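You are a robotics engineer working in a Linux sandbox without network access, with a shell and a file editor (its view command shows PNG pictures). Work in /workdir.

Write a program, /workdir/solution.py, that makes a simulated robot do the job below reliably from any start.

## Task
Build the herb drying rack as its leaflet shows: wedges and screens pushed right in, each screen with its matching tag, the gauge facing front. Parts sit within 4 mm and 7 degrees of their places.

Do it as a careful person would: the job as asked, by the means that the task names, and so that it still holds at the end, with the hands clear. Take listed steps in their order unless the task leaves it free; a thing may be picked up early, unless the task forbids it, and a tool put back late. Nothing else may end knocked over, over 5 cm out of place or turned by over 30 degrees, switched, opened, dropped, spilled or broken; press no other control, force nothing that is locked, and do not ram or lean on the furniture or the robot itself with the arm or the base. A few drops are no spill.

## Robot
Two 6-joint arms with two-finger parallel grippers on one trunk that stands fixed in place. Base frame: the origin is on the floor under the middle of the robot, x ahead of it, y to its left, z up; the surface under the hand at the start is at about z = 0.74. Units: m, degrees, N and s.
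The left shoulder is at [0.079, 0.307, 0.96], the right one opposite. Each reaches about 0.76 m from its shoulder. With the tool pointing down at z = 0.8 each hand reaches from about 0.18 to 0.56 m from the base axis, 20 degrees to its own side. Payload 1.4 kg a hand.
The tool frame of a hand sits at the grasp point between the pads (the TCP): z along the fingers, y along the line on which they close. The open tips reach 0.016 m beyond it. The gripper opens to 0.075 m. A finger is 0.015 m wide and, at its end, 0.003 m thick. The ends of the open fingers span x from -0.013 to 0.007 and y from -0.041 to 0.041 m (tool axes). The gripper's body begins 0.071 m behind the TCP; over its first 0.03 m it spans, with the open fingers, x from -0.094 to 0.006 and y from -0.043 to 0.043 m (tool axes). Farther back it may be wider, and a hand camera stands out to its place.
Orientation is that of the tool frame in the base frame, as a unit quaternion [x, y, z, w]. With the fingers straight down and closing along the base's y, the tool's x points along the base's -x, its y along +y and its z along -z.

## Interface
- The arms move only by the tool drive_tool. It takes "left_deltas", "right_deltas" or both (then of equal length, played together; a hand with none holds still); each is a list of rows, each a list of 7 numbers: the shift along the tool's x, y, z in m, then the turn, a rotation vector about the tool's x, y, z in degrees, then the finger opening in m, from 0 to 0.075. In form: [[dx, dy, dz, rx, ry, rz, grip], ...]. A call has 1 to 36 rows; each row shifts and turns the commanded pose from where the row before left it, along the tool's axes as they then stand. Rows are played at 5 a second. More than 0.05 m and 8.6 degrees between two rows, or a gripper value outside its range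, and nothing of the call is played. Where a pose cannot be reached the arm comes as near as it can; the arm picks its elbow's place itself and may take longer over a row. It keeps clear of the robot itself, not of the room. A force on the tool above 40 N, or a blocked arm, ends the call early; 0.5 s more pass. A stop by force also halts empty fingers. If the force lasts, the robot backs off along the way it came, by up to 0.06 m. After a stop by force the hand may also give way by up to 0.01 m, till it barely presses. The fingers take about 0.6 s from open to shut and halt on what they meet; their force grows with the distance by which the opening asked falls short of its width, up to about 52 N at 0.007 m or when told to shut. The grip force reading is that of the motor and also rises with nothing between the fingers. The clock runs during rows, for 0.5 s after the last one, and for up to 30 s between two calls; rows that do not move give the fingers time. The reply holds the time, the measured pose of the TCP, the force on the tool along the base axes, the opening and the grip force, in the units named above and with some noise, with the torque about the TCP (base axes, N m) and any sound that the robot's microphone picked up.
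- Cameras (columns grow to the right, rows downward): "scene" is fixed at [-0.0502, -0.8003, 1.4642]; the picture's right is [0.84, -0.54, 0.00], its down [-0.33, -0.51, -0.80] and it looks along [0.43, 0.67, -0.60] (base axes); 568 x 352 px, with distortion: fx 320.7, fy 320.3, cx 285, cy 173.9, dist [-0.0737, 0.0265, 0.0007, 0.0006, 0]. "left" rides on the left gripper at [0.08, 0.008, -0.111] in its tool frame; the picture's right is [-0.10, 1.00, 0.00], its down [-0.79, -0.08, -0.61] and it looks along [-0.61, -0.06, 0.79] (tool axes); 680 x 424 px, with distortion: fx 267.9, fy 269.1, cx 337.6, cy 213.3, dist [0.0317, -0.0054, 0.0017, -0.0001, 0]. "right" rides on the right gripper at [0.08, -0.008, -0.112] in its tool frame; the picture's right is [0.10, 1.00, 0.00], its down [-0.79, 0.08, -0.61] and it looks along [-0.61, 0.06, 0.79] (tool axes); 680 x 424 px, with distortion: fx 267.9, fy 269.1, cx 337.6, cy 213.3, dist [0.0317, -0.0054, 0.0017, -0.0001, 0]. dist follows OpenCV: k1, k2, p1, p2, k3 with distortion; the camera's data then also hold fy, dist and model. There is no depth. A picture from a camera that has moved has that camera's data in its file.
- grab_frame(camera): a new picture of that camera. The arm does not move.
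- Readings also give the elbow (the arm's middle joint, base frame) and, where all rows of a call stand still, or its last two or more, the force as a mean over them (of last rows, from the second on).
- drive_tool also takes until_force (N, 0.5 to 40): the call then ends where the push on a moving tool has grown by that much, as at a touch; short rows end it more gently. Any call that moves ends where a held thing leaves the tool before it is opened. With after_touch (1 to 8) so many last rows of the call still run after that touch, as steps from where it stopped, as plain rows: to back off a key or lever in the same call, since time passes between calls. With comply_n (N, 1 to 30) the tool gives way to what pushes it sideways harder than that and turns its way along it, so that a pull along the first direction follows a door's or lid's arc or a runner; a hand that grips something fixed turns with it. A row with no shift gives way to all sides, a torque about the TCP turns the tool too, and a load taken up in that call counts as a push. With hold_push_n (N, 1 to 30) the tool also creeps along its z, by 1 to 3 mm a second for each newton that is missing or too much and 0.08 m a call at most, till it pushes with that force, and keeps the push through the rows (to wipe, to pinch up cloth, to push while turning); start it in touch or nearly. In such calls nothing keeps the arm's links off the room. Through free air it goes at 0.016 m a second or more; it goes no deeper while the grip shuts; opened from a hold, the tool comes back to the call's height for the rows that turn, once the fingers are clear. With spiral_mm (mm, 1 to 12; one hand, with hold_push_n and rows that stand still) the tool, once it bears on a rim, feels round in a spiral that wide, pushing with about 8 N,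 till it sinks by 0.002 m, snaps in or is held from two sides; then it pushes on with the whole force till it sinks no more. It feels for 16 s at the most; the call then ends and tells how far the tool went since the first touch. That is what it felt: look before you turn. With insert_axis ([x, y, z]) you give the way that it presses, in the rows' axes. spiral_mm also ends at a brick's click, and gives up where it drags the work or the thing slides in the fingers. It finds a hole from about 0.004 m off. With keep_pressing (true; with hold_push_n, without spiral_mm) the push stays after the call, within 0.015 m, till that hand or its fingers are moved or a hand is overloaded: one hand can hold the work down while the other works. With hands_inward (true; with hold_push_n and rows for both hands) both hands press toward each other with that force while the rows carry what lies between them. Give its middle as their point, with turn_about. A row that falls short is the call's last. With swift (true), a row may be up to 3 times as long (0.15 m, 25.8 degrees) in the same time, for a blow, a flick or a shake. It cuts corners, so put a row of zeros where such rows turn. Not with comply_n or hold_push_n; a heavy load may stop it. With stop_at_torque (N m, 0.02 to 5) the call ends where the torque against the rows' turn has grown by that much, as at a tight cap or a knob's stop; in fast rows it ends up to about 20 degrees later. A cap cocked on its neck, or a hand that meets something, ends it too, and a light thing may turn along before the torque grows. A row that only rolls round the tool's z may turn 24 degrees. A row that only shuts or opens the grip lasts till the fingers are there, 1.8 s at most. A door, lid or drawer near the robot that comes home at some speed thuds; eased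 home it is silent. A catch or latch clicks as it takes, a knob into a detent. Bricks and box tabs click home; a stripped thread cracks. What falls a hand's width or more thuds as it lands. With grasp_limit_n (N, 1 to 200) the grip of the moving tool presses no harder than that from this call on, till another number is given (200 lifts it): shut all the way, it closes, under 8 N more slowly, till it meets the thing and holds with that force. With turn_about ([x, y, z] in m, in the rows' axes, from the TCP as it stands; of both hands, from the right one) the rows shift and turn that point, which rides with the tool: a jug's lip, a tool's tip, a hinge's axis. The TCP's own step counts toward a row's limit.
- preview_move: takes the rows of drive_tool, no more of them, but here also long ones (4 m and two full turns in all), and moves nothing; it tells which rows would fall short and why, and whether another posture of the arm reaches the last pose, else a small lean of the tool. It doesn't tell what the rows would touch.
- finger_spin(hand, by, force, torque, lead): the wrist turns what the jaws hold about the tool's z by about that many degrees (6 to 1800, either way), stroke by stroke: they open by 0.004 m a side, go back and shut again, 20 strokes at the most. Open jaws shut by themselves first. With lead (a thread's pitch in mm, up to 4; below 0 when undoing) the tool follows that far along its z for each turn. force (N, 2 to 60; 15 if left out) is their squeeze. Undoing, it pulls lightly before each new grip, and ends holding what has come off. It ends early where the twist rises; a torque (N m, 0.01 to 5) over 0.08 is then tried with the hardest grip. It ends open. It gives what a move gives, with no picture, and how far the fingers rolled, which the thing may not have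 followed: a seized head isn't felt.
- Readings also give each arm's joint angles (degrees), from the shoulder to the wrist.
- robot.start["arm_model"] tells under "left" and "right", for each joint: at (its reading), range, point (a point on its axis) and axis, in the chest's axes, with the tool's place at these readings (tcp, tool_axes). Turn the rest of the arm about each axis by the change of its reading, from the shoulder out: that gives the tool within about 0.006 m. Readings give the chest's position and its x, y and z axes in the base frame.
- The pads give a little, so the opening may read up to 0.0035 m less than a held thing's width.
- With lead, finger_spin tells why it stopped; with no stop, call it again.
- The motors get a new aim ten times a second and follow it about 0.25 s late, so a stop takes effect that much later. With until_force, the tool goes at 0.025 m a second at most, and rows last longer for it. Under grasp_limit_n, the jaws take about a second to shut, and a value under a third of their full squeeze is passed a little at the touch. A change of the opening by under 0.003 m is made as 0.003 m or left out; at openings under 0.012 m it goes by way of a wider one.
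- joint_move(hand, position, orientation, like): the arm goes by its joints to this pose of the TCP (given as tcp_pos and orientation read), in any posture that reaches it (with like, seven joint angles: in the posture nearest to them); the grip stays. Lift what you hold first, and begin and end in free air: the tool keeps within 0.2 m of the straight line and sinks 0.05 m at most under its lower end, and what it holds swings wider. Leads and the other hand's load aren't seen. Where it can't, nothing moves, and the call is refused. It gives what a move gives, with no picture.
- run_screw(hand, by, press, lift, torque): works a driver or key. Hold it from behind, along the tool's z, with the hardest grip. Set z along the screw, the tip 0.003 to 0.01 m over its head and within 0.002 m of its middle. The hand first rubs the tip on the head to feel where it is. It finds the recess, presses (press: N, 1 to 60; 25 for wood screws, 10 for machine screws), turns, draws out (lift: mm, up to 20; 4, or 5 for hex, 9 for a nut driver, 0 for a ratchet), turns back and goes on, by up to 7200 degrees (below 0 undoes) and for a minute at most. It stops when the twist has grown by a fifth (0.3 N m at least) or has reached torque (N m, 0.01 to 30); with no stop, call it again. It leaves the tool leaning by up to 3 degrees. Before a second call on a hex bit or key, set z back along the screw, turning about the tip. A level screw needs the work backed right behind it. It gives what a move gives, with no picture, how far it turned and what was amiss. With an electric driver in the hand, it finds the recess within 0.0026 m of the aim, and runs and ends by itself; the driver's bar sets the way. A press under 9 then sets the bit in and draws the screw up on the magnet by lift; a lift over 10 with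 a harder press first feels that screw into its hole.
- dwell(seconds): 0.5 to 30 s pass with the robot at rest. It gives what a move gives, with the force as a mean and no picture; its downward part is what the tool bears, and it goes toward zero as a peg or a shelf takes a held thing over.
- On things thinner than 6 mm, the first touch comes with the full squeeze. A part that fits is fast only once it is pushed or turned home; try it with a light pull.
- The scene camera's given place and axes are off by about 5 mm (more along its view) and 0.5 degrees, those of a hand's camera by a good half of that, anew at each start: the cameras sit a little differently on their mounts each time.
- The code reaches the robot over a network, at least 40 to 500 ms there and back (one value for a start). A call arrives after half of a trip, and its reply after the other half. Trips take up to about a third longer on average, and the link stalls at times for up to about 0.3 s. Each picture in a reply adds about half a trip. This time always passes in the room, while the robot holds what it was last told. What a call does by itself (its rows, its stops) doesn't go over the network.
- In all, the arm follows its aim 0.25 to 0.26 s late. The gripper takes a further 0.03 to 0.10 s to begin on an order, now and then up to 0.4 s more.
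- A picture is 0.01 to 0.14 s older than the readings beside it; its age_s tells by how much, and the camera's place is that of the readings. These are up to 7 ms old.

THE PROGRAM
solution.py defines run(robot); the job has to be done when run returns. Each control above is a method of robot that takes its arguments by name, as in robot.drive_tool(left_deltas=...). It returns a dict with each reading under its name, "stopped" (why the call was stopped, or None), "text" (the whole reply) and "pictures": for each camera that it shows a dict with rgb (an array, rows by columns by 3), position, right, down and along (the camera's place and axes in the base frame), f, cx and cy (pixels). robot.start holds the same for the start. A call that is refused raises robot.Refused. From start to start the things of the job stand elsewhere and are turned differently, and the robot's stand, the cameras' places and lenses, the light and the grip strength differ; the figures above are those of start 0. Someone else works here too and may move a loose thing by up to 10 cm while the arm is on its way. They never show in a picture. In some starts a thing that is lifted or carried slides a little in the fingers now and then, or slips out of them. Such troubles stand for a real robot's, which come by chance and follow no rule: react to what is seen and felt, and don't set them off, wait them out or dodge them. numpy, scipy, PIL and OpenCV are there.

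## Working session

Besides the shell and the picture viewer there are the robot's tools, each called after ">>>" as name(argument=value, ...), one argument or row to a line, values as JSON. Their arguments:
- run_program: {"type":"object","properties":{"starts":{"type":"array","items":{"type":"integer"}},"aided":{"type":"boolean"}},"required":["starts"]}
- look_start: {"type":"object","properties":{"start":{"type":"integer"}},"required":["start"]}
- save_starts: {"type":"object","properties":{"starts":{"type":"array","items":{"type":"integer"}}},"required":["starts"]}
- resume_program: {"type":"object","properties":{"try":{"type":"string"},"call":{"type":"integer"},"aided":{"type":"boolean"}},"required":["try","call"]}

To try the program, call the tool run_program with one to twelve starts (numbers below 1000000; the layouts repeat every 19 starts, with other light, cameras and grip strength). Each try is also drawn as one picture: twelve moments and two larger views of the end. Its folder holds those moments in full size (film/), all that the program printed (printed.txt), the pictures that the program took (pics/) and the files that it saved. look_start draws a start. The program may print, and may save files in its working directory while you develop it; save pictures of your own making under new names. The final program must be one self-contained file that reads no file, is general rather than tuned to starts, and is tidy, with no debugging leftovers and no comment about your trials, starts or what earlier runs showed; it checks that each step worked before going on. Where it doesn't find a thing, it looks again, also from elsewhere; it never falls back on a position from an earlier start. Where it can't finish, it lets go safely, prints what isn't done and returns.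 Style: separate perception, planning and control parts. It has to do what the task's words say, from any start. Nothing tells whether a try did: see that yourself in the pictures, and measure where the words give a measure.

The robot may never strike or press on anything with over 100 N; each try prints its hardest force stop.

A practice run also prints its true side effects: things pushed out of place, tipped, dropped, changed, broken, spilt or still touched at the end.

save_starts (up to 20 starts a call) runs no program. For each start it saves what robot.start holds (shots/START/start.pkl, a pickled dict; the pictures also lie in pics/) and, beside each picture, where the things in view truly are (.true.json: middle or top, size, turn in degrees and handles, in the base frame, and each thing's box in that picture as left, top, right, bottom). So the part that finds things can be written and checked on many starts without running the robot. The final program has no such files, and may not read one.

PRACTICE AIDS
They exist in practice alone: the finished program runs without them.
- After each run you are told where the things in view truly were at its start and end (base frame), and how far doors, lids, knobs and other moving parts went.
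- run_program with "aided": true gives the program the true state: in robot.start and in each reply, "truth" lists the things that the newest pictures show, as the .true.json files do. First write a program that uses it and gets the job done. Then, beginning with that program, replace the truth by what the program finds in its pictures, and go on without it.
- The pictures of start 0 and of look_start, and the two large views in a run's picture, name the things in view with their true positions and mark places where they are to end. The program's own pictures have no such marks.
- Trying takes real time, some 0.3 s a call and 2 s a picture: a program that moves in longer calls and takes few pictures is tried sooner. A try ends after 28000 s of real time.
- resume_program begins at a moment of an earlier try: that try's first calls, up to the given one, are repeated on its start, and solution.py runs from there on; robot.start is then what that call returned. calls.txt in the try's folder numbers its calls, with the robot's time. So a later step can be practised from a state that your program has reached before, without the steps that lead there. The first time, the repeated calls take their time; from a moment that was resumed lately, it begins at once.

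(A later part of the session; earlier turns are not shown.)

```bash
cd /workdir && cat src/50_space.py src/52_grips.py
```

```text
# ==================================================================================================
# Planning: clearances and paths
# ==================================================================================================

AMPLE = 40 * MM             # clearances are not told apart beyond this
TRAVEL_CLEARANCE = 15 * MM
TRAVEL_ROOM = 2 * DEG
SELF_CLEARANCE = 15 * MM
STEEPEST_TRAY = 20 * DEG

# The surroundings, with a margin for how they vary: in the board's frame the table, the wall on the
# left and the other things on the right, then the leaning leaflet; in the robot's frame its stand.
TABLE = np.array([block((-260, 900), 3000, (-200, -BOARD_THICKNESS))[0], block(3000, (570, 900), 3000)[0],
                  block((-200, 300), (-900, -590), (-50, 22))[0]])
LEAFLET = shift_mm(200, -45, -BOARD_THICKNESS) @ turn(Y, 33 * DEG), np.array([block((0, 200), 600, (0, 340))[0]])
UNEXPLORED = np.array([block((-230, 260), 1100, (-50, 60))[0]])
STAND = np.array([block((-100, 175), 860, (775, 848))[0], block((-200, 40), 140, (0, 2000))[0]])

FINGER_SLACK = np.clip(-FINGER_POINTS[:, 2] * 0.03, 0, None)
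MOVING_SPHERES = SPHERE_LINKS >= 2
ROOT_SPHERES = np.flatnonzero(SPHERE_LINKS <= 1)
HAND_SPHERES = np.flatnonzero(SPHERE_LINKS == 6)


def hand_spheres(opening):
    """Centres and radii, in the tool's axes, that cover a hand."""
    spheres = ARM_SPHERES[6]
    return (np.vstack([both_fingers(FINGER_POINTS, opening), spheres[:, :3]]),
            np.concatenate([FINGER_SLACK, FINGER_SLACK, spheres[:, 3]]))


def coarse_spheres(arm, joints, opening, load=None):
    """A few spheres that cover an arm, its fingers and what they hold, for each row of joints."""
    links = arm.links_at(joints)
    fingers = both_fingers(np.array([[0, 2, 6], [-8, 5, -14], [-5, 10, -40], [-35, 10, -40], [-70, 12, -58]]) * MM, opening)
    radii = np.tile(np.array([13, 20, 22, 24, 28]) * MM, 2)
    if load is not None:
        fingers = np.vstack([fingers, transform(load.value, load.shape.probes[::4])])
        radii = np.pad(radii, (0, len(fingers) - len(radii)), constant_values=3 * MM)
    centres = np.concatenate([sphere_centres(links), transform(links[..., 6, :, :], fingers)], -2)
    return centres, np.broadcast_to(np.concatenate([SPHERE_RADII, radii]), centres.shape[:-1])


class Solids:
    """Boxes at their poses, and the clearance of groups of spheres from them."""

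    def __init__(self, placed):
        self.items = []
        for pose, boxes in placed:
            corners = transform(pose, box_corners(boxes))
            self.items.append((invert(pose), boxes, corners.min(0), corners.max(0)))

    def clearance(self, centres, radii, limit=AMPLE):
        """centres is groups x spheres x 3; the result has one number, up to a limit, for each group."""
        result = np.full(len(centres), limit)
        lows, highs = centres - radii[:, None], centres + radii[:, None]
        group_lows, group_highs = lows.min(1), highs.max(1)
        for back, boxes, low, high in self.items:
            groups = np.flatnonzero(((group_lows < high + result[:, None]) & (group_highs > low - result[:, None])).all(1))
            reach = result[groups, None]
            near = lows[groups, :, 2] < high[2] + reach
            for axis in (0, 1):
                near &= (lows[groups, :, axis] < high[axis] + reach) & (highs[groups, :, axis] > low[axis] - reach)
            rows, spheres = np.nonzero(near)
            distances = box_distance(transform(back, centres[groups[rows], spheres]), boxes).min(1) - radii[spheres]
            np.minimum.at(result, groups[rows], distances)
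        return result


def sphere_gaps(centres, radii, others, other_radii):
    """The least gap between each group of spheres and other spheres, which may be fixed."""
    squares = ((centres ** 2).sum(-1)[..., None] + (others ** 2).sum(-1)[..., None, :]
               - 2 * centres @ np.swapaxes(others, -1, -2))
    return (np.sqrt(np.maximum(squares, 0)) - radii[..., None] - other_radii).min((-1, -2))


class Space:
    """The room that an arm has.  `moved` maps bodies to other poses than their own, or to None to
    leave them out; `other_joints` are postures of the other arm to keep clear of, if not its own."""

    def __init__(self, world, arm, moved=None, other_joints=None):
        self.arm, self.load = arm, world.load_of(arm)
        poses = {body: body.pose for body in world.bodies if body.known and not isinstance(body.parent, Arm)}
        poses.update(moved or {})
        placed = [(pose, body.shape.boxes) for body, pose in poses.items() if pose is not None]
        placed += [(np.eye(4), UNEXPLORED)] * world.searching
        self.solids = Solids([(np.eye(4), TABLE), *placed, LEAFLET, (world.robot.pose, STAND)])
        other = world.other_arm(arm)
        other_joints = other.joints[None] if other_joints is None else np.reshape(other_joints, (-1, 6))
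        centres, radii = coarse_spheres(other, other_joints, other.opening, world.load_of(other))
        self.others = centres.reshape(-1, 3), radii.ravel()

    def apart(self, joints):
        """The least clearance from the other arm in any of some postures."""
        return sphere_gaps(*coarse_spheres(self.arm, joints, FULL_OPENING, self.load), *self.others).min() - SELF_CLEARANCE

    def clearance(self, joints, opening, load=None, limit=AMPLE):
        """For each row of joints, the least gap of the arm, and of a load given as points in the
        tool's axes, to anything else."""
        links = self.arm.links_at(joints)
        points, radii = hand_spheres(opening)
        if load is not None:
            points, radii = np.vstack([points, load]), np.pad(radii, (0, len(load)))
        arm_centres = sphere_centres(links)
        between = MOVING_SPHERES & (SPHERE_LINKS < 6)
        centres = np.concatenate([transform(links[:, 6], points), arm_centres[:, between]], 1)
        radii = np.concatenate([radii, SPHERE_RADII[between]])
        gaps = [self.solids.clearance(centres, radii, limit)]
        bulk = np.flatnonzero((radii > 5 * MM) | (np.arange(len(radii)) % 9 == 0))
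        gaps.append(sphere_gaps(arm_centres[:, HAND_SPHERES], SPHERE_RADII[HAND_SPHERES],
                                arm_centres[:, ROOT_SPHERES], SPHERE_RADII[ROOT_SPHERES]))
        if len(self.others[0]):
            gaps.append(sphere_gaps(centres[:, bulk], radii[bulk], *self.others) - SELF_CLEARANCE)
            gaps.append(sphere_gaps(arm_centres, SPHERE_RADII, *self.others) - SELF_CLEARANCE)
        return np.min(gaps, 0)


def shortest_checked_path(weights, start, goal, checked_weight, most_checks):
    """The cheapest way through a graph whose weights are only hopeful until they have been checked."""
    weights, checked = weights.copy(), set()
    while len(checked) < most_checks:
        costs, previous = dijkstra(weights, indices=start, return_predecessors=True)
        if not np.isfinite(costs[goal]):
            break
        path = [goal]
        while path[-1] != start:
            path.append(previous[path[-1]])
        path.reverse()
        unchecked = [edge for edge in zip(path, path[1:]) if edge not in checked]
        if not unchecked:
            return path
        for edge in unchecked:
            checked.add(edge)
            weights[edge] = checked_weight(*edge)
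            if np.isinf(weights[edge]):
                break
    return None


JOINT_LEVERS = np.array([0.5, 0.5, 0.45, 0.28, 0.2, 0.12])


def joint_line(start, end, spacing):
    count = 1 + int(length((end - start) * JOINT_LEVERS) / spacing)
    return np.linspace(start, end, count + 1)


def plan_path(world, arm, goal, opening, space=None):
    """Closely spaced joint rows from where an arm is to a goal, with the clearance at each, or None."""
    space, start, part, rng = space or Space(world, arm), arm.joints, world.load_of(arm), world.rng
    load = None if part is None else transform(part.value, part.shape.probes)
    ends = np.array([start, goal])
    end_gaps, end_rooms = space.clearance(ends, opening, load), joint_room(ends)

    def allowed(joints):
        away = length((joints[:, None] - ends) * JOINT_LEVERS)
        needed = np.minimum((end_gaps - 0.7 * MM - 0.1 * np.minimum(away, 0.01) + 0.15 * np.maximum(away - 0.02, 0)).min(1),
                            TRAVEL_CLEARANCE)
        good = joint_room(joints) >= min(TRAVEL_ROOM, end_rooms.min() - 0.01 * DEG)
        if part is not None and part.kind.level:
            uprights = (arm.links_at(np.vstack([joints, ends]))[:, 6] @ part.value)[:, 2, 2]
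            good &= uprights[:-2] >= min(np.cos(STEEPEST_TRAY), uprights[-2:].min() - 0.02)
        if good.any():
            good[good] = space.clearance(joints[good], opening, load) >= needed[good]
        return good

    def weight(i, j):
        line = joint_line(nodes[i], nodes[j], 6 * MM)
        return weights[i, j] if allowed(line[2::6]).all() and allowed(line).all() else np.inf

    tools = arm.links_at(ends)[:, 6]
    escapes = np.array([shifted(tool, distance * way) for tool in tools for way in (Z, -X, -tool[:3, 2])
                        for distance in (0.02, 0.045, 0.08)])
    for count in (0, 60, 200, 500):
        fractions = np.clip(rng.uniform(-0.4, 1.4, count), 0, 1)
        scale = rng.choice([0.03, 0.07, 0.15], (count, 1))
        vias = shifted(blend(*tools, fractions), scale * (rng.normal(0, 0.6, (count, 3)) + (-0.3, 0, 0.7)))
        vias[:, :3, :3] = turn(Z, rng.normal(0, 2 * scale[:, 0]))[:, :3, :3] @ vias[:, :3, :3]
        loose = start + fractions[:, None] * (goal - start) + 0.6 * scale * rng.normal(size=(count, 6)) / JOINT_LEVERS
        vias = np.vstack([arm.joints_for(escapes), arm.joints_for(vias), loose[::2]])
        nodes = np.vstack([ends, vias[allowed(vias)]])
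        weights = length((nodes[:, None] - nodes) * JOINT_LEVERS) ** 1.15 + 0.02
        path = shortest_checked_path(weights, 0, 1, weight, 12 + count)
        if path is not None:
            rows = np.vstack([start, *(joint_line(nodes[i], nodes[j], 3 * MM)[1:] for i, j in zip(path, path[1:]))])
            return rows, space.clearance(rows, opening, load)
    return None


def parking_postures(world, arm, postures):
    """Raised postures of an arm, those first that best keep out of the way of the other arm's postures."""
    rng, count = world.rng, 200
    side = np.sign(ARM_ROOTS[arm.side][1, 3])
    places = rng.uniform((0.18, 0.1, 0.98), (0.36, 0.6, 1.15), (count, 3)) * (1, side, 1)
    tools = aimed_tool(places, side * rng.uniform(-20, 50, count) * DEG, rng.uniform(5, 60, count) * DEG)
    joints = arm.joints_for(world.robot.pose @ tools)
    good = joint_room(joints) > 2 * TRAVEL_ROOM
    good &= Space(world, arm, other_joints=postures).clearance(joints, arm.opening) > 0.7 * AMPLE
    others = world.other_arm(arm).links_at(postures)[:, 6, :3, 3]
    apart = length(transform(world.robot.pose, places[good])[:, None] - others).min(1)
    return joints[good][np.argsort(0.2 * length((joints[good] - arm.joints) * JOINT_LEVERS) - np.minimum(apart, 0.45))]


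# ==================================================================================================
# Planning: grips, and the way of a part to its seat
# ==================================================================================================

SPARE_OPENING = 10 * MM     # by how much the fingers are wider than a part when they pass it
APPROACH = 24 * MM          # the straight last stretch of a hand's way to a grip
LIFT = 26 * MM
PAD_SPOTS = np.array([[-1, 0, 11], [-3, 0, 6], [-5, 0, 1]]) * MM
PAD_POINTS = np.array([(x, 0, z) for z in range(-8, 16, 2) for x in range(6, min(z, 15) - 19, -2)]) * MM
LEAST_ROOM, GOOD_ROOM = 2.5 * DEG, 12 * DEG
LEAST_GAP, GOOD_GAP = 0.7 * MM, 6 * MM
REGRIP_COST = 1.0
NO_POSTURES = np.zeros((0, 6))


@dataclass
class Grips:
    """One grip or many: the tool's pose in the part's axes, the width held, the length of the straight
    approach, a cost, and the index of the arm."""
    tool: np.ndarray
    width: np.ndarray
    approach: np.ndarray
    cost: np.ndarray
    arm: np.ndarray

    def __len__(self):
        return len(self.cost)

    def __getitem__(self, chosen):
        return Grips(*(values[chosen] for values in vars(self).values()))

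    @staticmethod
    def joined(groups):
        return Grips(*map(np.concatenate, zip(*(vars(group).values() for group in groups))))


def pinch_grips(shape, pinch):
    """The grips on a pair of faces in which the hand is clear of the rest of the shape."""
    width, spots, solids = pinch.width * MM, np.array(pinch.spots, float), Solids([(np.eye(4), shape.boxes)])
    facing = np.array([make_pose(rotation=aligning(Y, side * pinch.normal)) for side in (1, -1)])
    turned = facing[:, None] @ turn(Y, np.arange(0, 360, 5) * DEG)
    tools = (make_pose(spots[:, :3] * MM)[:, None, None, None] @ turned[:, :, None] @ make_pose(-PAD_SPOTS)).reshape(-1, 4, 4)
    count = len(tools)
    grips = Grips(tools, np.full(count, width), np.full(count, APPROACH), np.repeat(spots[:, 3], count // len(spots)), np.zeros(count, int))

    def clear(opening, back, gap):
        points, radii = hand_spheres(opening)
        tools = grips.tool @ make_pose(np.multiply.outer(back, -Z))
        return np.concatenate([solids.clearance(transform(chunk, points), radii, 2 * gap) > gap
                               for chunk in np.array_split(tools, 1 + len(tools) // 300)])

    for spare, back in ((4 * MM, 0), (SPARE_OPENING, 0), (SPARE_OPENING, APPROACH)):
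        grips = grips[clear(width + spare, back, 1 * MM)]
    for _ in range(5):
        grips.approach += 15 * MM * ~clear(0.0, grips.approach, 7 * MM)
    areas = np.array([min((box_distance(transform(tool, PAD_POINTS + side * (width / 2 - 1 * MM) * Y), shape.boxes).min(1) < 0).sum()
                          for side in (1, -1)) for tool in grips.tool])
    grips.cost += 12 / np.maximum(areas, 1) + grips.approach
    return grips[areas >= 12]


@cache
def kind_grips(kind):
    """All grips on a kind of part, for each of the arms."""
    grips = Grips.joined([pinch_grips(kind.shape, pinch) for pinch in kind.pinches])
    return Grips.joined([grips, replace(grips, arm=grips.arm + 1)])


@dataclass(eq=False)
class Station:
    """A pose in which a part is taken or let go, the shift from there to free air, and the level of
    the ground.  At a seat, `short` is how far the part then still has to be pushed."""
    pose: np.ndarray
    out: np.ndarray
    cost: float = 0.0
    floor: float = TABLE_LEVEL
    seat: Seat = None
    short: float = 0.0

    def tool_poses(self, grips):
        """For each grip, the tool's poses from the approach with open fingers to free air with the part."""
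        there, back = self.pose @ grips.tool, np.multiply.outer(grips.approach, -Z)
        return np.stack([there @ make_pose(back), there @ make_pose(back / 2), there,
                         shifted(there, self.out / 3), shifted(there, self.out)], -3)


@dataclass
class Transfer:
    """One move of a part in one grip; `cost` counts all further moves to its seat as well."""
    arm: Arm
    grip: Grips
    source: Station
    target: Station
    cost: float


def seat_pose(world, seat):
    """Where a seat is, going by the parts that hold it."""
    if not seat.holders:
        return world.base.pose @ seat.nominal
    poses = [holder.part.pose @ invert(holder.nominal) @ seat.nominal for holder in seat.holders]
    return blend(poses[0], poses[-1], [0.5])[0]


def seat_stations(world, seat):
    kind, pose = seat.kind, seat_pose(world, seat)
    way = pose[:3, :3] @ kind.way
    return [Station(shifted(pose, -short * way) @ symmetry, (short - kind.stroke) * way, 0.4 * (short > 0), seat=seat, short=short)
            for short in kind.shortfalls for symmetry in kind.symmetries]


def resting_stations(world, part, count=260):
    """Free places on the board, and ways to lie there, for a part that has to be gripped anew."""
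    shape, ground, rng, tries = part.shape, Ground(world, part), world.rng, 20 * count
    ways = [(pose, steady) for pose, steady in shape.rests if pose[2, 2] > 0.99 or not part.kind.level]
    picks = rng.integers(len(ways), size=tries)
    rests, steadiness = (np.array(column)[picks] for column in zip(*ways))
    places = rng.uniform(-1, 1, (tries, 3)) * (world.board.shape.bounds[0, 3:] - 20 * MM) * (1, 1, 0)
    poses = make_pose(places) @ turn(Z, rng.uniform(-np.pi, np.pi, tries)) @ rests
    outline = shape.probes + (25 if shape.small else 8) * MM * unit(shape.probes - shape.centre)
    footing = shape.mass_centre + 0.6 * (shape.corners - shape.mass_centre) + 10 * MM * unit(shape.corners - shape.mass_centre)
    free = (ground.under(transform(poses, outline)).max(1) < 1 * MM) & (ground.under(transform(poses, footing)).min(1) > -1 * MM)
    return [Station(pose, LIFT * Z, REGRIP_COST + (8 * DEG / steady) ** 2, 0.0)
            for pose, steady in zip(poses[free][:count], steadiness[free])]


def shortfall_cost(value, least, good):
    return np.where(value > least, 0.6 * np.clip((good - value) / (good - least), 0, 1) ** 2, np.inf)


def reach_costs(world, station, grips):
    """How awkward each grip is at a station, going by the joints and the ground alone."""
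    costs = np.full(len(grips), np.inf)
    heights = (station.pose[2] @ grips.tool)
    lowest = (heights[:, :3] @ HAND_OUTLINE.T).min(1) + heights[:, 3] - np.abs(heights[:, 1]) * grips.width / 2
    for index, arm in enumerate(world.arms):
        chosen = (grips.arm == index) & (lowest > station.floor + LEAST_GAP)
        joints = solve_joints(invert(arm.parent.pose) @ station.tool_poses(grips[chosen])[:, ::2])
        costs[chosen] = shortfall_cost(joint_room(joints - arm.errors(arm.joints)).min(1), LEAST_ROOM, GOOD_ROOM)
    return costs


HAND_OUTLINE = np.vstack([box_corners(HAND_BODY), both_fingers(finger_corners(FINGER_SECTIONS), SPARE_OPENING)])


def gap_costs(spaces, station, grips):
    """How tight each grip is at a station; `spaces` has each arm's room without the part."""
    costs = np.zeros(len(grips))
    for index, width in set(zip(grips.arm, grips.width)):
        chosen, space = (grips.arm == index) & (grips.width == width), spaces[index]
        joints = space.arm.joints_for(station.tool_poses(grips[chosen]))
        gaps = np.hstack([space.clearance(rows.reshape(-1, 6), opening, limit=GOOD_GAP).reshape(len(rows), -1)
                          for rows, opening in ((joints[:, :3], width + SPARE_OPENING), (joints[:, 3:], width))])
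        costs[chosen] = shortfall_cost(gaps.min(1), LEAST_GAP, GOOD_GAP)
    return costs


def cheapest_chain(stations, grips, costs, most_moves):
    """The cheapest moves from the first station to one at a seat, each as the indices of its two
    stations and its grip, and their cost; costs has a row for each station and a column for each grip."""
    extra, ends = np.array([s.cost for s in stations]), np.array([s.seat is not None for s in stations])
    reached, layers, best = np.where(np.arange(len(stations)) == 0, 0, np.inf), [], ([], np.inf)
    for _ in range(most_moves):
        taken = np.where(ends, np.inf, reached)[:, None] + costs
        left = taken.min(0) + grips.cost + costs
        reached = left.min(1) + extra
        layers.append((taken.argmin(0), left.argmin(1)))
        station = np.where(ends, reached, np.inf).argmin()
        if ends[station] and reached[station] < best[1]:
            best = [], reached[station]
            for sources, used in reversed(layers):
                best[0].insert(0, (sources[used[station]], station, used[station]))
                station = best[0][0][0]
    return best


def checked_chain(spaces, stations, grips, costs, checked, most_moves, worst):
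    """The same with clearances, which are added to the costs as far as they come to matter."""
    for _ in range(120):
        chain, cost = cheapest_chain(stations, grips, costs, most_moves)
        if cost >= worst:
            break
        doubtful = [(source, target) for source, target, grip in chain if not checked[[source, target], grip].all()]
        if not doubtful:
            return chain, cost
        for pair in doubtful:
            for station in pair:
                totals = np.where(checked[list(pair)].all(0), np.inf, costs[list(pair)].sum(0) + grips.cost)
                batch = np.argsort(totals)[:24]
                batch = batch[np.isfinite(totals[batch]) & ~checked[station, batch]]
                costs[station, batch] += gap_costs(spaces, stations[station], grips[batch])
                checked[station, batch] = True
    return [], np.inf


def plan_transfer(world, part, seat, shunned=()):
    """The next move of a part, held or not, on its best way to a seat, or None.  Grips like those of
    the shunned transfers are avoided."""
    grips, rng = kind_grips(part.kind), world.rng
    spaces = [Space(world, arm, {part: None}, NO_POSTURES) for arm in world.arms]
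    stations = [Station(part.pose, LIFT * Z), *seat_stations(world, seat)]
    held = isinstance(part.parent, Arm)
    if held:
        present = replace(part.grip, tool=invert(part.value))
        grips = Grips.joined([present[None], grips])
    costs = np.array([reach_costs(world, station, grips) for station in stations])
    checked = np.zeros(costs.shape, bool)
    for transfer in shunned:
        alike = (gap_between(transfer.grip.tool, grips.tool)[1] < 12 * DEG) & (grips.arm == transfer.grip.arm)
        costs[:, alike] += 0.4
    if held:
        costs[0], costs[0, 0], checked[0] = np.inf, 0.0, True
    chain, cost = checked_chain(spaces, stations, grips, costs, checked, 1, np.inf)
    if cost > REGRIP_COST + 0.7:
        chosen = set(rng.choice(len(grips), 250))
        for row in (0, *range(1, len(stations))):
            some = np.argsort(costs[row] + grips.cost + rng.random(len(grips)))[:400 // len(stations) + 200]
            some = some[np.isfinite(costs[row, some])]
            fresh = some[~checked[row, some]]
            costs[row, fresh] += gap_costs(spaces, stations[row], grips[fresh])
            checked[row, fresh] = True
            chosen.update(some[np.isfinite(costs[row, some])][:120])
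        chosen, resting = sorted(chosen), resting_stations(world, part)
        more = np.array([reach_costs(world, station, grips[chosen]) for station in resting]).reshape(-1, len(chosen))
        longer = checked_chain(spaces, stations + resting, grips[chosen], np.vstack([costs[:, chosen], more]),
                               np.vstack([checked[:, chosen], np.zeros(more.shape, bool)]), 3, cost)
        if longer[0]:
            (chain, cost), stations, grips = longer, stations + resting, grips[chosen]
    if not chain:
        return None
    source, target, grip = chain[0]
    return Transfer(world.arms[grips.arm[grip]], grips[grip], stations[source], stations[target], cost)
```

```bash
cd /workdir && cat src/54_views.py src/60_control.py src/70_scout.py src/74_handle.py
```

```text
# ==================================================================================================
# Planning: where to take pictures from
# ==================================================================================================

VIEW_ROOM = 4 * DEG
VIEW_CLEARANCE = 18 * MM
VIEWS_COMPARED = 24


def point_rows(points):
    """How points shift with a twist about the origin: three rows for each point."""
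    return np.vstack([np.hstack([np.eye(3), np.cross(np.eye(3), point).T]) for point in points])


def view_postures(world, arm, space, foci, distances, lowest, shunned):
    """Random free postures whose camera has one of the foci in view, from none of the shunned directions."""
    rng, count = world.rng, 1500
    focus = foci[rng.integers(len(foci), size=count)]
    outward = focus - arm.parent.pose[:3, 3]
    tools = aimed_tool(np.zeros(3), np.arctan2(outward[:, 1], outward[:, 0]) + rng.normal(0, 50 * DEG, count),
                       rng.uniform(-25, 95, count) * DEG, rng.normal(0, 40 * DEG, count))
    rays = unit(world.lenses[arm].rays(rng.uniform((190, 60), (490, 200), (count, 2))))
    in_tool = transform(arm.camera.value, rays * rng.uniform(*distances, (count, 1)))
    tools[:, :3, 3] = focus - (tools[:, :3, :3] @ in_tool[..., None])[..., 0]
    joints, eyes = arm.joints_for(tools), place_of(tools, arm.camera.value[:3, 3])
    good = (joint_room(joints) > VIEW_ROOM) & (np.minimum(tools[:, 2, 3], eyes[:, 2]) > lowest)
    for eye in shunned:
        good &= (unit(eyes - focus) * unit(eye - focus)).sum(1) < np.cos(25 * DEG)
    joints = joints[good][:12 * VIEWS_COMPARED]
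    return joints[space.clearance(joints, arm.opening) > VIEW_CLEARANCE][:VIEWS_COMPARED] if len(joints) else joints


def ranked_views(world, spaces, foci, distances, worth, lowest=0.0, shunned=()):
    """Pairs of an arm and its joints, the most worthwhile first; `spaces` has the room of each arm
    that may move, and worth(arm, sight) rates an arm as it stands."""
    views = []
    for arm, space in spaces.items():
        sight, present = Sight(world, arm), arm.joints
        for joints in view_postures(world, arm, space, np.reshape(foci, (-1, 3)), distances, lowest, shunned):
            arm.joints = joints
            views.append((worth(arm, sight) * np.exp(-0.25 * length((joints - present) * JOINT_LEVERS)), arm, joints))
            arm.joints = present
    return [(arm, joints) for value, arm, joints in sorted(views, key=lambda view: -view[0]) if value > 0]


def measuring_worth(world, bodies, question):
    """Rates a view by how much it would sharpen some quantities, given as rows over the unknowns."""
    estimate = world.estimate
    before = np.trace(question @ estimate.covariance @ question.T)

    def worth(arm, sight):
        camera, information = arm.camera.pose, np.zeros((estimate.size, estimate.size))
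        for body in bodies:
            few = body.shape.sketch[0][0]
            edges = sight.visible(camera, body, few).moved(body.pose)
            if len(edges) >= 8:
                _, _, rows, across, along = edge_geometry(sight.lens, camera, edges)
                share = 0.3 * len(body.shape.edges) / len(few)
                weights = edge_weights(share, edges.labels, across, along * body.shape.spacing)
                jacobian = estimate.relative_jacobian(body, arm.camera)
                information += jacobian.T @ ((rows.T * weights) @ rows) @ jacobian
        return np.log(before / np.trace(question @ estimate.narrowed(information) @ question.T))

    return worth


def sharpness(sight, camera, points):
    """From 0 to 1, how well a camera shows small things at points on the ground."""
    offsets = camera[:3, 3] - points
    return sight.sees(camera, points) * np.minimum(0.3 / length(offsets), 1) ** 2 * np.clip(1.5 * unit(offsets)[:, 2], 0, 1)


def covering_worth(points, needs):
    """Rates a view by how much it shows of ground that needs looking at."""
    return lambda arm, sight: needs @ sharpness(sight, arm.camera.pose, points)


# ==================================================================================================
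# Control
# ==================================================================================================

ROWS_PER_CALL = 36
FASTEST_ROW = 35 * MM
FASTEST_LOADED_ROW = 20 * MM
LARGEST_ROW_TURN = 7 * DEG
SERVO_GAIN = 0.7
LARGEST_LEAD = spread(5, 1.5)


class Setback(Exception):
    """A step did not go as planned; it may be tried again."""


def commanded_pose(arm, joints):
    """The pose, in the robot's frame, that is read at these joint angles."""
    return ARM_ROOTS[arm.side] @ tool_pose(joints)


def paced(poses, gaps, fastest):
    """Thins closely spaced poses to rows, which are the shorter the less clearance there is."""
    shifts, angles = gap_between(poses[:-1], poses[1:])
    travelled = np.cumsum(shifts + 0.1 * angles)
    near = np.array([gaps[max(0, i - 8):i + 10].min() for i in range(len(shifts))])
    steps = np.clip(np.minimum(0.8 * near, 6 * MM + 0.6 * np.minimum(travelled, travelled[-1] - travelled)), 4 * MM, fastest)
    shares = np.maximum((shifts + 0.1 * angles) / steps, angles / LARGEST_ROW_TURN)
    rows, filled = [], 0.0
    for pose, share in zip(poses, shares):
        if filled + share > 1 and filled > 0:
            rows.append(pose)
            filled = 0.0
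        filled += share
    return [*rows, poses[-1]]


class Rig:
    """The robot's controls, kept in step with the estimate."""

    def __init__(self, robot, world):
        self.robot, self.world = robot, world
        self.commands = {arm: read_tool(robot.start, arm.side) for arm in world.arms}
        self.grips = {arm: FULL_OPENING for arm in world.arms}
        self.reply = robot.start

    def _take(self, reply):
        self.reply = reply
        for arm in self.world.arms:
            if arm.side + "_tcp_pos" in reply:
                self.world.estimate.arm_moved(arm, read_joints(reply, arm.side))
                arm.opening = max(reply[arm.side + "_grip_width"], 0.0)

    def force(self, arm):
        """The force on a tool, in the board's axes."""
        return self.world.robot.pose[:3, :3] @ self.reply[arm.side + "_force"]

    def drive(self, arm, poses, still=0, **options):
        """Plays commanded poses as rows; returns why that was cut short, or None."""
        poses = [self.commands[arm], *poses]
        poses = np.array(poses + poses[-1:] * still)
        twists = pose_twist(invert(poses[:-1]) @ poses[1:]) / (1, 1, 1, DEG, DEG, DEG)
        rows = [[*twist, self.grips[arm]] for twist in twists.round(6).tolist()]
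        for first in range(0, len(rows), ROWS_PER_CALL):
            self._take(self.robot.drive_tool(**{arm.side + "_deltas": rows[first:first + ROWS_PER_CALL]}, **options))
            if self.reply["stopped"]:
                self.commands[arm] = commanded_pose(arm, arm.joints)
                return self.reply["stopped"]
        self.commands[arm] = poses[-1]
        return None

    def set_fingers(self, arm, opening, **options):
        if abs(opening - self.grips[arm]) > 0.5 * MM:
            self.grips[arm] = float(np.clip(opening, 0, FULL_OPENING))
            self.drive(arm, [], still=3, **options)

    def lead(self, arm):
        """The twist, in the tool's axes, by which the command is ahead of the tool."""
        return pose_twist(invert(commanded_pose(arm, arm.joints)) @ self.commands[arm])

    def glide(self, arm, tool, step=4 * MM, lead=np.zeros(6), still=1):
        """Commands a straight move to a true pose of the tool, or beyond it by a lead."""
        goal = commanded_pose(arm, arm.joints_for(tool)) @ twist_pose(lead)
        shift, angle = gap_between(self.commands[arm], goal)
        count = 1 + int(max(shift / step, angle / (LARGEST_ROW_TURN / 2)))
        stopped = self.drive(arm, blend(self.commands[arm], goal, np.arange(1, count + 1) / count), still)
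        if stopped:
            raise Setback(f"the {arm.side} arm was stopped: {stopped}")

    def corrected_lead(self, arm, tool):
        """The lead that should bring the sticking joints nearer to a pose."""
        lead = self.lead(arm) - (1 - SERVO_GAIN) * pose_twist(invert(arm.pose) @ tool)
        return np.clip(lead, -LARGEST_LEAD, LARGEST_LEAD)

    def settle(self, arm, tool, points, tolerance, tries=5):
        """Corrects the command till points that ride with the tool are near their places at a pose."""
        for _ in range(tries):
            if length(transform(arm.pose, points) - transform(tool, points)).max() < tolerance:
                return
            self.glide(arm, tool, lead=self.corrected_lead(arm, tool), still=0)

    def relax(self, arm):
        self.glide(arm, arm.pose)

    def try_travel(self, arm, goal):
        """Goes to a posture if there is a free way to it as things stand."""
        path = plan_path(self.world, arm, goal, arm.opening)
        if path is not None:
            fastest = FASTEST_LOADED_ROW if self.world.load_of(arm) else FASTEST_ROW
            stopped = self.drive(arm, paced(commanded_pose(arm, path[0]), path[1], fastest), still=1)
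            if stopped:
                raise Setback(f"the {arm.side} arm was stopped on its way: {stopped}")
        return path is not None

    def park(self, arm, postures):
        """Takes an arm out of the way of some postures of the other one."""
        postures = np.vstack([postures, self.world.other_arm(arm).joints])
        if not any(self.try_travel(arm, goal) for goal in parking_postures(self.world, arm, postures)[:4]):
            raise Setback(f"the {arm.side} arm can't make way")

    def rise(self, arm):
        if arm.pose[2, 3] < 100 * MM:
            self.park(arm, NO_POSTURES)

    def travel(self, arm, goal, later=()):
        """Goes to a posture; the other arm makes way for it, and for postures to be taken later."""
        postures, other = np.vstack([goal, *later]), self.world.other_arm(arm)
        crowded = Space(self.world, arm).apart(postures) < TRAVEL_CLEARANCE
        if crowded or not self.try_travel(arm, goal):
            self.park(other, postures)
            if not self.try_travel(arm, goal):
                raise Setback(f"there is no free way for the {arm.side} arm")

    def picture(self, arm):
        return self.world.picture(arm, self.robot.grab_frame(camera=arm.side)["pictures"][arm.side]["rgb"])


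# ==================================================================================================
# Task: looking round
# ==================================================================================================

# Poses for the first pictures, in the robot's frame: y of the left and of the right hand, and pitch.
LOOKOUTS = ((0.14, -0.2, 12), (0.05, -0.28, 20), (0.22, -0.1, 5), (0.1, -0.24, 28))
SURELY_THERE, LIKELY_THERE, HARDLY_THERE = 0.85, 0.6, 0.3
SCAN_HEIGHT = 110 * MM
CLOSE_HEIGHT = 80 * MM


class Scout:
    """Moves the hand cameras to find things and to measure them."""

    def __init__(self, rig):
        self.rig, self.world = rig, rig.world

    def look(self, arm):
        picture = self.rig.picture(arm)
        picture.matched = self.world.fuse(picture)
        return picture

    def take_view(self, spaces, foci, distances, worth, lowest=0.0, shunned=()):
        """Moves a camera to the best view that can be reached, and returns its arm."""
        for _ in range(3):
            for arm, joints in ranked_views(self.world, spaces, foci, distances, worth, lowest, shunned)[:3]:
                if self.rig.try_travel(arm, joints):
                    return arm
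            distances, shunned = (distances[0], 1.3 * distances[1]), shunned[1:]
        raise Setback("there is no place to look from")

    def both_spaces(self):
        return {arm: Space(self.world, arm) for arm in self.world.arms if self.world.load_of(arm) is None}

    def find_board(self):
        """Looks at the board from high up, till both cameras agree with one place for it."""
        world = self.world
        for *sideways, pitch in LOOKOUTS:
            world.forget()
            goals = [solve_joints(invert(ARM_ROOTS[arm.side]) @ aimed_tool((0.3, y, 1.05), 0.0, pitch * DEG))
                     for arm, y in zip(world.arms, sideways)]
            for arm, goal in [*zip(world.arms, goals)] * 2:
                if length(goal - arm.joints) > 3 * DEG:
                    self.rig.try_travel(arm, goal)
            pictures = [self.look(arm) for arm in world.arms]
            if all(p.matched and p.fits[world.board].edges > 0.55 and p.fits[world.base].edges > 0.45 for p in pictures):
                return pictures
        raise Setback("the work board was not found")

    def scan(self, near=None, reach=0.15):
        """Pictures that together show the work area, or the reach around a point, from above."""
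        world = self.world
        grid = area_grid(20 * MM)
        points = np.column_stack([grid, Ground(world, None).under(grid) + 5 * MM])
        needs = np.where(near_board(world, grid), 1.0, 0.3) if near is None else 1.0 * (length(grid - near[:2]) < reach)
        whole, pictures = needs.sum(), []
        while len(pictures) < 2 or (len(pictures) < 9 and needs.sum() > 0.25 * whole):
            foci = points[world.rng.choice(len(points), 200, p=needs ** 2 / (needs ** 2).sum())]
            arm = self.take_view(self.both_spaces(), foci, (0.26, 0.36), covering_worth(points, needs), SCAN_HEIGHT)
            pictures.append(self.look(arm))
            needs = needs * (1 - 0.8 * sharpness(Sight(world, arm), arm.camera.pose, points))
        return [picture for picture in pictures if picture.matched]

    def view_of(self, part, shunned=(), arms=None):
        """Moves a camera to where it can best measure a part that lies somewhere; returns its arm."""
        world = self.world
        question = point_rows(transform(part.pose, box_corners(part.shape.bounds))) @ part.jacobian(world.estimate.size)
        worth = measuring_worth(world, [part, world.board, world.base], question)
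        spaces = {arm: space for arm, space in self.both_spaces().items() if arms is None or arm in arms}
        return self.take_view(spaces, part.centre, np.array([0.15, 0.2]) + part.shape.radius / 2, worth, CLOSE_HEIGHT, shunned)

    def examine(self, part, pose, pictures):
        """Looks closely where a part is supposed to lie, and takes it as known if it is seen there."""
        close = []
        while len(close) < 4:
            self.world.estimate.reset(part, None, pose, LYING_ASKEW)
            part.known = True
            arm = self.view_of(part, [picture.pose[:3, 3] for picture in close])
            part.known = False
            close.append(self.look(arm))
            fit = best_place(self.world, part, close, pictures, part.centre)
            pose, enough = part.pose, len(close) >= 1 + part.shape.small
            if fit.edges < HARDLY_THERE or (enough and fit.score > SURELY_THERE):
                break
        part.known = fit.edges > HARDLY_THERE and fit.score > LIKELY_THERE
        return part.known

    def find(self, part, pictures, near=None, reach=0.15):
        """Tries the likeliest places for a part that some pictures suggest."""
        part.known = False
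        places = lying_places(self.world, part, pictures, near, reach) if pictures else []
        return any(self.examine(part, pose, pictures) for pose, _, _ in distinct_places(places, 2, 50 * MM))

    def search(self, part):
        """Looks for a part that isn't where it was thought to be, in ever wider circles."""
        near, part.known = part.centre if part.known else None, False
        for arm in self.world.arms:
            self.rig.rise(arm)
        self.world.searching = True
        try:
            for reach in (0.13, 0.25, None, None) if near is not None else (None, None, None):
                centre = near if reach else None
                if self.find(part, self.scan(centre, reach), centre, reach):
                    return
        finally:
            self.world.searching = False
        raise Setback(f"the {part.name} was not found")

    def survey(self):
        """Finds the board and as many of the parts as show up."""
        world = self.world
        pictures = self.find_board()
        for name, poses in HOLDER_POSES.items():
            parts = [part for part in world.parts if part.name == name]
            for part, pose in zip(parts, poses) if len(parts) == len(poses) else ():
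                world.estimate.reset(part, None, pose, IN_HOLDER)
                part.known = True
        pictures += self.scan()
        for _ in range(3):
            missing = [part for part in world.parts if not part.known]
            missing.sort(key=lambda part: -np.prod(np.ptp(part.shape.corners, axis=0)))
            if all([self.find(part, pictures) for part in missing]):
                break
            pictures = self.scan()
        world.searching = False


# ==================================================================================================
# Task: taking, carrying and fitting parts
# ==================================================================================================

FINGERTIPS = np.array([[0, 0, 10]]) * MM
FRESH_GRIP = spread((1.5, 0.5, 1.5), (0.5, 2.5, 0.5))
CREEP = spread((0.7, 0.1, 0.7), (0.2, 1.5, 0.2))
SLIDE = spread((5, 0.3, 5), (0.5, 12, 0.5))
NUDGED = spread((1.2, 1.2, 0.2), (0.2, 0.2, 1.5))
LET_GO = spread(1.2, 1.5)
HOVER = 6 * MM              # how far a part's tips are from the mouth of the seat at the start of its stroke
STIFFNESS = 1000            # of an arm, in newtons for each metre by which the command is ahead


class Handler:
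    """Moves single parts."""

    def __init__(self, scout):
        self.scout, self.rig, self.world = scout, scout.rig, scout.world

    def pad_axes(self, arm):
        return arm.pose @ make_pose(PAD_SPOTS[1])

    def sees(self, arm, part):
        picture = self.scout.look(arm)
        return picture.matched and picture.fits[part].score > LIKELY_THERE

    def take(self, part, transfer):
        arm, rig, estimate = transfer.arm, self.rig, self.world.estimate
        postures = arm.joints_for(transfer.source.tool_poses(transfer.grip))
        rig.set_fingers(arm, min(rig.grips[arm], transfer.grip.width + SPARE_OPENING))
        rig.travel(arm, postures[0], postures)
        rig.set_fingers(arm, transfer.grip.width + SPARE_OPENING)
        estimate.loosen(part, NUDGED, make_pose(part.centre))
        if not self.sees(arm, part):
            raise Setback(f"the {part.name} isn't where it was")
        tool = part.pose @ transfer.grip.tool
        rig.glide(arm, tool @ make_pose(-1.5 * MM * Z))
        rig.settle(arm, tool, FINGERTIPS, 1 * MM)
        rig.set_fingers(arm, 0.0)
        if not -4 * MM < arm.opening - transfer.grip.width < 2 * MM:
            raise Setback(f"the fingers did not close on the {part.name}")
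        pad, part.grip = make_pose(PAD_SPOTS[1]), transfer.grip
        error = pose_twist(invert(arm.pose @ pad) @ tool @ pad) * (1, 0, 1, 0, 1, 0)
        estimate.reset(part, arm, pad @ twist_pose(error) @ invert(transfer.grip.tool @ pad), FRESH_GRIP, self.pad_axes(arm))
        rig.glide(arm, shifted(arm.pose, transfer.source.out))
        self.check_grip(arm, part)

    def check_grip(self, arm, part):
        for spreads in (CREEP, SLIDE):
            self.world.estimate.loosen(part, spreads, self.pad_axes(arm))
            if self.sees(arm, part):
                return
        raise Setback(f"the {part.name} isn't seen in the hand")

    def observe(self, arm, part, holders, tips, postures):
        """Has the free hand's camera look at a part's tips and at what they go into."""
        world, other = self.world, self.world.other_arm(arm)
        question = np.vstack([point_rows(tips) @ world.estimate.relative_jacobian(part, holder) for holder in holders])
        worth = measuring_worth(world, {part, *holders, world.base}, question)
        space = Space(world, other, other_joints=postures)
        self.scout.take_view({other: space}, tips.mean(0), (0.13, 0.22), worth)
        self.scout.look(other)

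    def insert(self, part, station):
        arm, rig, world, seat, kind = part.parent, self.rig, self.world, station.seat, part.kind
        holders = [holder.part for holder in seat.holders] or [world.base]
        offset = invert(seat_pose(world, seat)) @ station.pose
        tips = transform(invert(offset) @ make_pose(-station.short * kind.way), np.array(kind.tips) * MM)
        way, mouth = -unit(station.out), length(station.out) - HOVER

        def goal(distance):
            return shifted(seat_pose(world, seat) @ offset, -distance * way) @ invert(part.value)

        def error():
            gaps = transform(part.pose, tips) - transform(seat_pose(world, seat) @ offset, tips)
            return -(gaps @ way).min(), length(gaps - np.outer(gaps @ way, way)).max()

        postures = arm.joints_for(station.tool_poses(replace(part.grip, tool=invert(part.value))))
        rig.travel(arm, postures[-1], postures)
        self.check_grip(arm, part)
        self.observe(arm, part, holders, transform(part.pose, tips), postures)
        rig.glide(arm, goal(mouth + 2 * MM))
        rig.settle(arm, goal(mouth + 2 * MM), transform(part.value, tips), 0.6 * MM)
        self.scout.look(arm)
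        for step in range(12):
            _log('  ins', np.array([mouth, *error()]) / MM, rig.force(arm))
            if error()[0] < mouth - 2.5 * MM:
                break
            along = np.pad(way @ arm.pose[:3, :3], (0, 3))
            lead = rig.corrected_lead(arm, goal(error()[0]))
            rig.glide(arm, goal(mouth - 5 * MM), 2 * MM, lead - (lead @ along) * along, still=0)
        else:
            raise Setback(f"the {part.name} does not go in")
        for distance in np.r_[np.arange(mouth - 12 * MM, 0, -15 * MM), 0, np.arange(-3, -kind.push - 1, -3) * MM * (station.short == 0)]:
            rig.glide(arm, goal(distance), 3 * MM, still=2)
            _log('  ins', np.array([distance, *error()]) / MM, rig.force(arm), 'CLICK' * ('click' in rig.reply['text']))
        rig.relax(arm)
        _log('  relaxed', np.array([*error()]) / MM, rig.force(arm))
        rig.glide(arm, arm.pose, lead=np.pad(-4 * MM * way @ arm.pose[:3, :3], (0, 3)), still=2)
        _log('  pulled', np.array([*error()]) / MM, rig.force(arm))
        rig.glide(arm, goal(-1 * MM))
        rig.relax(arm)
        self.release(part, holders[0])
        part.seat, seat.part = seat, part
        _log('  seen', self.sees(arm, part), 'off', _ps(invert(seat_pose(world, seat)) @ part.pose))

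    def release(self, part, parent):
        arm, rig = part.parent, self.rig
        value = part.pose if parent is None else invert(parent.pose) @ part.pose
        self.world.estimate.reset(part, parent, value, LET_GO, make_pose(part.centre))
        rig.set_fingers(arm, arm.opening + SPARE_OPENING)
        rig.glide(arm, arm.pose @ make_pose(-part.grip.approach * Z))

    def set_down(self, part, station):
        arm, rig = part.parent, self.rig
        postures = arm.joints_for(station.tool_poses(replace(part.grip, tool=invert(part.value))))
        rig.travel(arm, postures[-1], postures)
        rig.glide(arm, shifted(station.pose, 6 * MM * Z) @ invert(part.value))
        self.check_grip(arm, part)
        for height in (2 * MM, -1 * MM):
            rig.settle(arm, shifted(station.pose, height * Z) @ invert(part.value), transform(part.value, part.shape.corners), 1 * MM, 3)
        self.release(part, None)
        _log('  seen', self.sees(arm, part), 'off', _ps(invert(station.pose) @ part.pose))

    def fill(self, seat):
        world = self.world
        loose = [part for part in world.parts if part.kind is seat.kind and part.seat is None]
        for part in loose:
            if not part.known:
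                self.scout.search(part)
        plans = [(plan_transfer(world, part, seat), part) for part in loose]
        part = min(plans, key=lambda plan: plan[0].cost if plan[0] else np.inf)[1]
        while seat.part is None:
            transfer = plan_transfer(world, part, seat)
            if transfer is None:
                raise Setback(f"no way was found to bring the {part.name} to its seat")
            self.take(part, transfer)
            if transfer.target.seat:
                self.insert(part, transfer.target)
            else:
                self.set_down(part, transfer.target)
```

```bash
cd /workdir; ls runs; ls start0/pics; cat tab.txt | head -60
```

```text
002_start0
003_start0
004_start0
005_start0
006_start12
006_start2
006_start6
007_start0
008_start1
008_start11
008_start15
008_start16
008_start3
008_start4
008_start5
008_start7
008_start8
008_start9
009_start0
010_start0
010_start21
011_start0
012_start0
000_left.json
000_left.png
000_right.json
000_right.png
000_scene.json
000_scene.png
== 0 board [0.452, -0.122, 0.757] -95.0 [0.74, 0.774] L [0.2974, 0.401, 0.9899] R [0.3073, -0.2471, 0.9927] [0.001, 1.0, 0.001, -0.002] chest [-0.0, 0.0, 0.96] [1.0, -0.0002, 0.0]
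   calendula screen   [0.081 0.205] 0.76 yaw 0.0 tilt 0 [0.752, 0.768] 
   calendula tag      [-0.116  0.395] 0.771 yaw 0.0 tilt 0 [0.757, 0.785] 
   chamomile screen   [ 0.082 -0.206] 0.76 yaw 0.0 tilt 0 [0.752, 0.768] 
   chamomile tag      [-0.046  0.396] 0.771 yaw 0.0 tilt 0 [0.757, 0.785] 
   humidity gauge     [ 0.081 -0.395] 0.788 yaw 0.0 tilt 0 [0.757, 0.819] [0.044, 0.014, 0.062]
   lavender screen    [-0.078  0.205] 0.76 yaw 0.0 tilt 0 [0.752, 0.768] 
   lavender tag       [-0.046  0.333] 0.771 yaw 0.0 tilt 0 [0.757, 0.785] 
   nettle screen      [-0.077 -0.206] 0.76 yaw 0.0 tilt 0 [0.752, 0.768] 
   nettle tag         [-0.115  0.333] 0.771 yaw 0.0 tilt 0 [0.757, 0.785] 
   rack base          [ 0.075 -0.   ] 0.765 yaw 0.0 tilt 0 [0.752, 0.778] 
   side frame         [0.089 0.391] 0.872 yaw 0.0 tilt 0 [0.756, 0.987] 
   side frame         [0.089 0.339] 0.872 yaw -180.0 tilt 0 [0.756, 0.987] 
   top bar            [ 0.051 -0.33 ] 0.76 yaw 90.0 tilt 0 [0.752, 0.768] [0.196, 0.048, 0.016]
   wedge key          [-0.012 -0.454] 0.752 yaw -148.0 tilt 0 [0.74, 0.764] [0.037, 0.014, 0.024]
   wedge key          [-0.163 -0.373] 0.764 yaw 122.0 tilt 0 [0.752, 0.776] [0.037, 0.014, 0.024]
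== 1 board [0.406, -0.108, 0.757] -90.0 [0.74, 0.774] L [0.2681, 0.0551, 0.993] R [0.3344, -0.2096, 0.9925] [0.001, 1.0, 0.002, 0.0] chest [-0.0, -0.0001, 0.9601] [1.0, 0.0, 0.0]
   calendula screen   [0.082 0.205] 0.76 yaw 0.0 tilt 0 [0.752, 0.768] 
   calendula tag      [-0.116  0.396] 0.771 yaw 0.0 tilt 0 [0.757, 0.785] 
   chamomile screen   [ 0.082 -0.205] 0.76 yaw 0.0 tilt 0 [0.752, 0.768] 
   chamomile tag      [-0.046  0.396] 0.771 yaw 0.0 tilt 0 [0.757, 0.785] 
   humidity gauge     [ 0.08  -0.395] 0.788 yaw 0.0 tilt 0 [0.757, 0.819] [0.044, 0.014, 0.062]
   lavender screen    [-0.078  0.205] 0.76 yaw 0.0 tilt 0 [0.752, 0.768] 
   lavender tag       [-0.045  0.334] 0.771 yaw 0.0 tilt 0 [0.757, 0.785] 
   nettle screen      [-0.078 -0.205] 0.76 yaw 0.0 tilt 0 [0.752, 0.768] 
   nettle tag         [-0.115  0.334] 0.771 yaw 0.0 tilt 0 [0.757, 0.785] 
   rack base          [0.075 0.   ] 0.765 yaw 0.0 tilt 0 [0.752, 0.778] 
   side frame         [0.089 0.391] 0.872 yaw 0.0 tilt 0 [0.756, 0.987] 
   side frame         [0.09  0.339] 0.872 yaw -180.0 tilt 0 [0.756, 0.987] 
   top bar            [-0.008 -0.42 ] 0.76 yaw -153.0 tilt 0 [0.752, 0.768] [0.196, 0.048, 0.016]
   wedge key          [-0.189 -0.346] 0.747 yaw 58.0 tilt 90 [0.74, 0.754] [0.037, 0.014, 0.024]
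   wedge key          [-0.127 -0.425] 0.764 yaw 157.0 tilt 0 [0.752, 0.776] [0.037, 0.014, 0.024]
== 2 board [0.435, -0.058, 0.757] -85.0 [0.74, 0.774] L [0.2589, 0.0895, 0.9924] R [0.2857, -0.1725, 0.9927] [0.001, 1.0, 0.002, 0.0] chest [0.0001, 0.0, 0.96] [1.0, -0.0001, 0.0]
   calendula screen   [0.081 0.206] 0.76 yaw 0.0 tilt 0 [0.752, 0.768] 
   calendula tag      [-0.118  0.396] 0.771 yaw 0.0 tilt 0 [0.757, 0.785] 
   chamomile screen   [ 0.084 -0.204] 0.76 yaw 0.0 tilt 0 [0.752, 0.768] 
   chamomile tag      [-0.048  0.397] 0.771 yaw 0.0 tilt 0 [0.757, 0.785] 
   humidity gauge     [ 0.083 -0.394] 0.788 yaw 0.0 tilt 0 [0.757, 0.819] [0.044, 0.014, 0.062]
   lavender screen    [-0.079  0.205] 0.76 yaw 0.0 tilt 0 [0.752, 0.768] 
   lavender tag       [-0.047  0.334] 0.771 yaw 0.0 tilt 0 [0.757, 0.785] 
   nettle screen      [-0.076 -0.205] 0.76 yaw 0.0 tilt 0 [0.752, 0.768] 
   nettle tag         [-0.117  0.333] 0.771 yaw 0.0 tilt 0 [0.757, 0.785] 
   rack base          [0.075 0.001] 0.765 yaw 0.0 tilt 0 [0.752, 0.778] 
   side frame         [0.087 0.392] 0.872 yaw 0.0 tilt 0 [0.756, 0.987] 
   side frame         [0.088 0.34 ] 0.872 yaw -180.0 tilt 0 [0.756, 0.987] 
   top bar            [ 0.053 -0.329] 0.76 yaw 90.0 tilt 0 [0.752, 0.768] [0.196, 0.048, 0.016]
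   wedge key          [-0.167 -0.316] 0.764 yaw 136.0 tilt 0 [0.752, 0.776] [0.037, 0.014, 0.024]
   wedge key          [-0.068 -0.401] 0.764 yaw 91.0 tilt 0 [0.752, 0.776] [0.037, 0.014, 0.024]
== 3 board [0.495, -0.036, 0.757] -90.0 [0.74, 0.774] L [0.2529, 0.1047, 1.0195] R [0.2711, -0.4488, 1.0274] [0.001, 1.0, -0.007, -0.001] chest [-0.0, 0.0001, 0.9601] [1.0, -0.0003, 0.0]
   calendula screen   [0.082 0.205] 0.76 yaw 0.0 tilt 0 [0.752, 0.768] 
   calendula tag      [-0.116  0.396] 0.771 yaw 0.0 tilt 0 [0.757, 0.785] 
   chamomile screen   [ 0.083 -0.205] 0.76 yaw 0.0 tilt 0 [0.752, 0.768] 
   chamomile tag      [-0.046  0.396] 0.771 yaw 0.0 tilt 0 [0.757, 0.785] 
   humidity gauge     [ 0.082 -0.395] 0.788 yaw 0.0 tilt 0 [0.757, 0.819] [0.044, 0.014, 0.062]
   lavender screen    [-0.078  0.205] 0.76 yaw 0.0 tilt 0 [0.752, 0.768] 
   lavender tag       [-0.046  0.334] 0.771 yaw 0.0 tilt 0 [0.757, 0.785] 
   nettle screen      [-0.076 -0.148] 0.76 yaw 89.0 tilt 0 [0.752, 0.768] 
   nettle tag         [-0.116  0.334] 0.771 yaw 0.0 tilt 0 [0.757, 0.785] 
   plantain salve tin [-0.072 -0.631] 0.749 yaw 0.0 tilt 0 [0.74, 0.758] 
   side frame         [0.089 0.391] 0.872 yaw 0.0 tilt 0 [0.756, 0.987] 
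```

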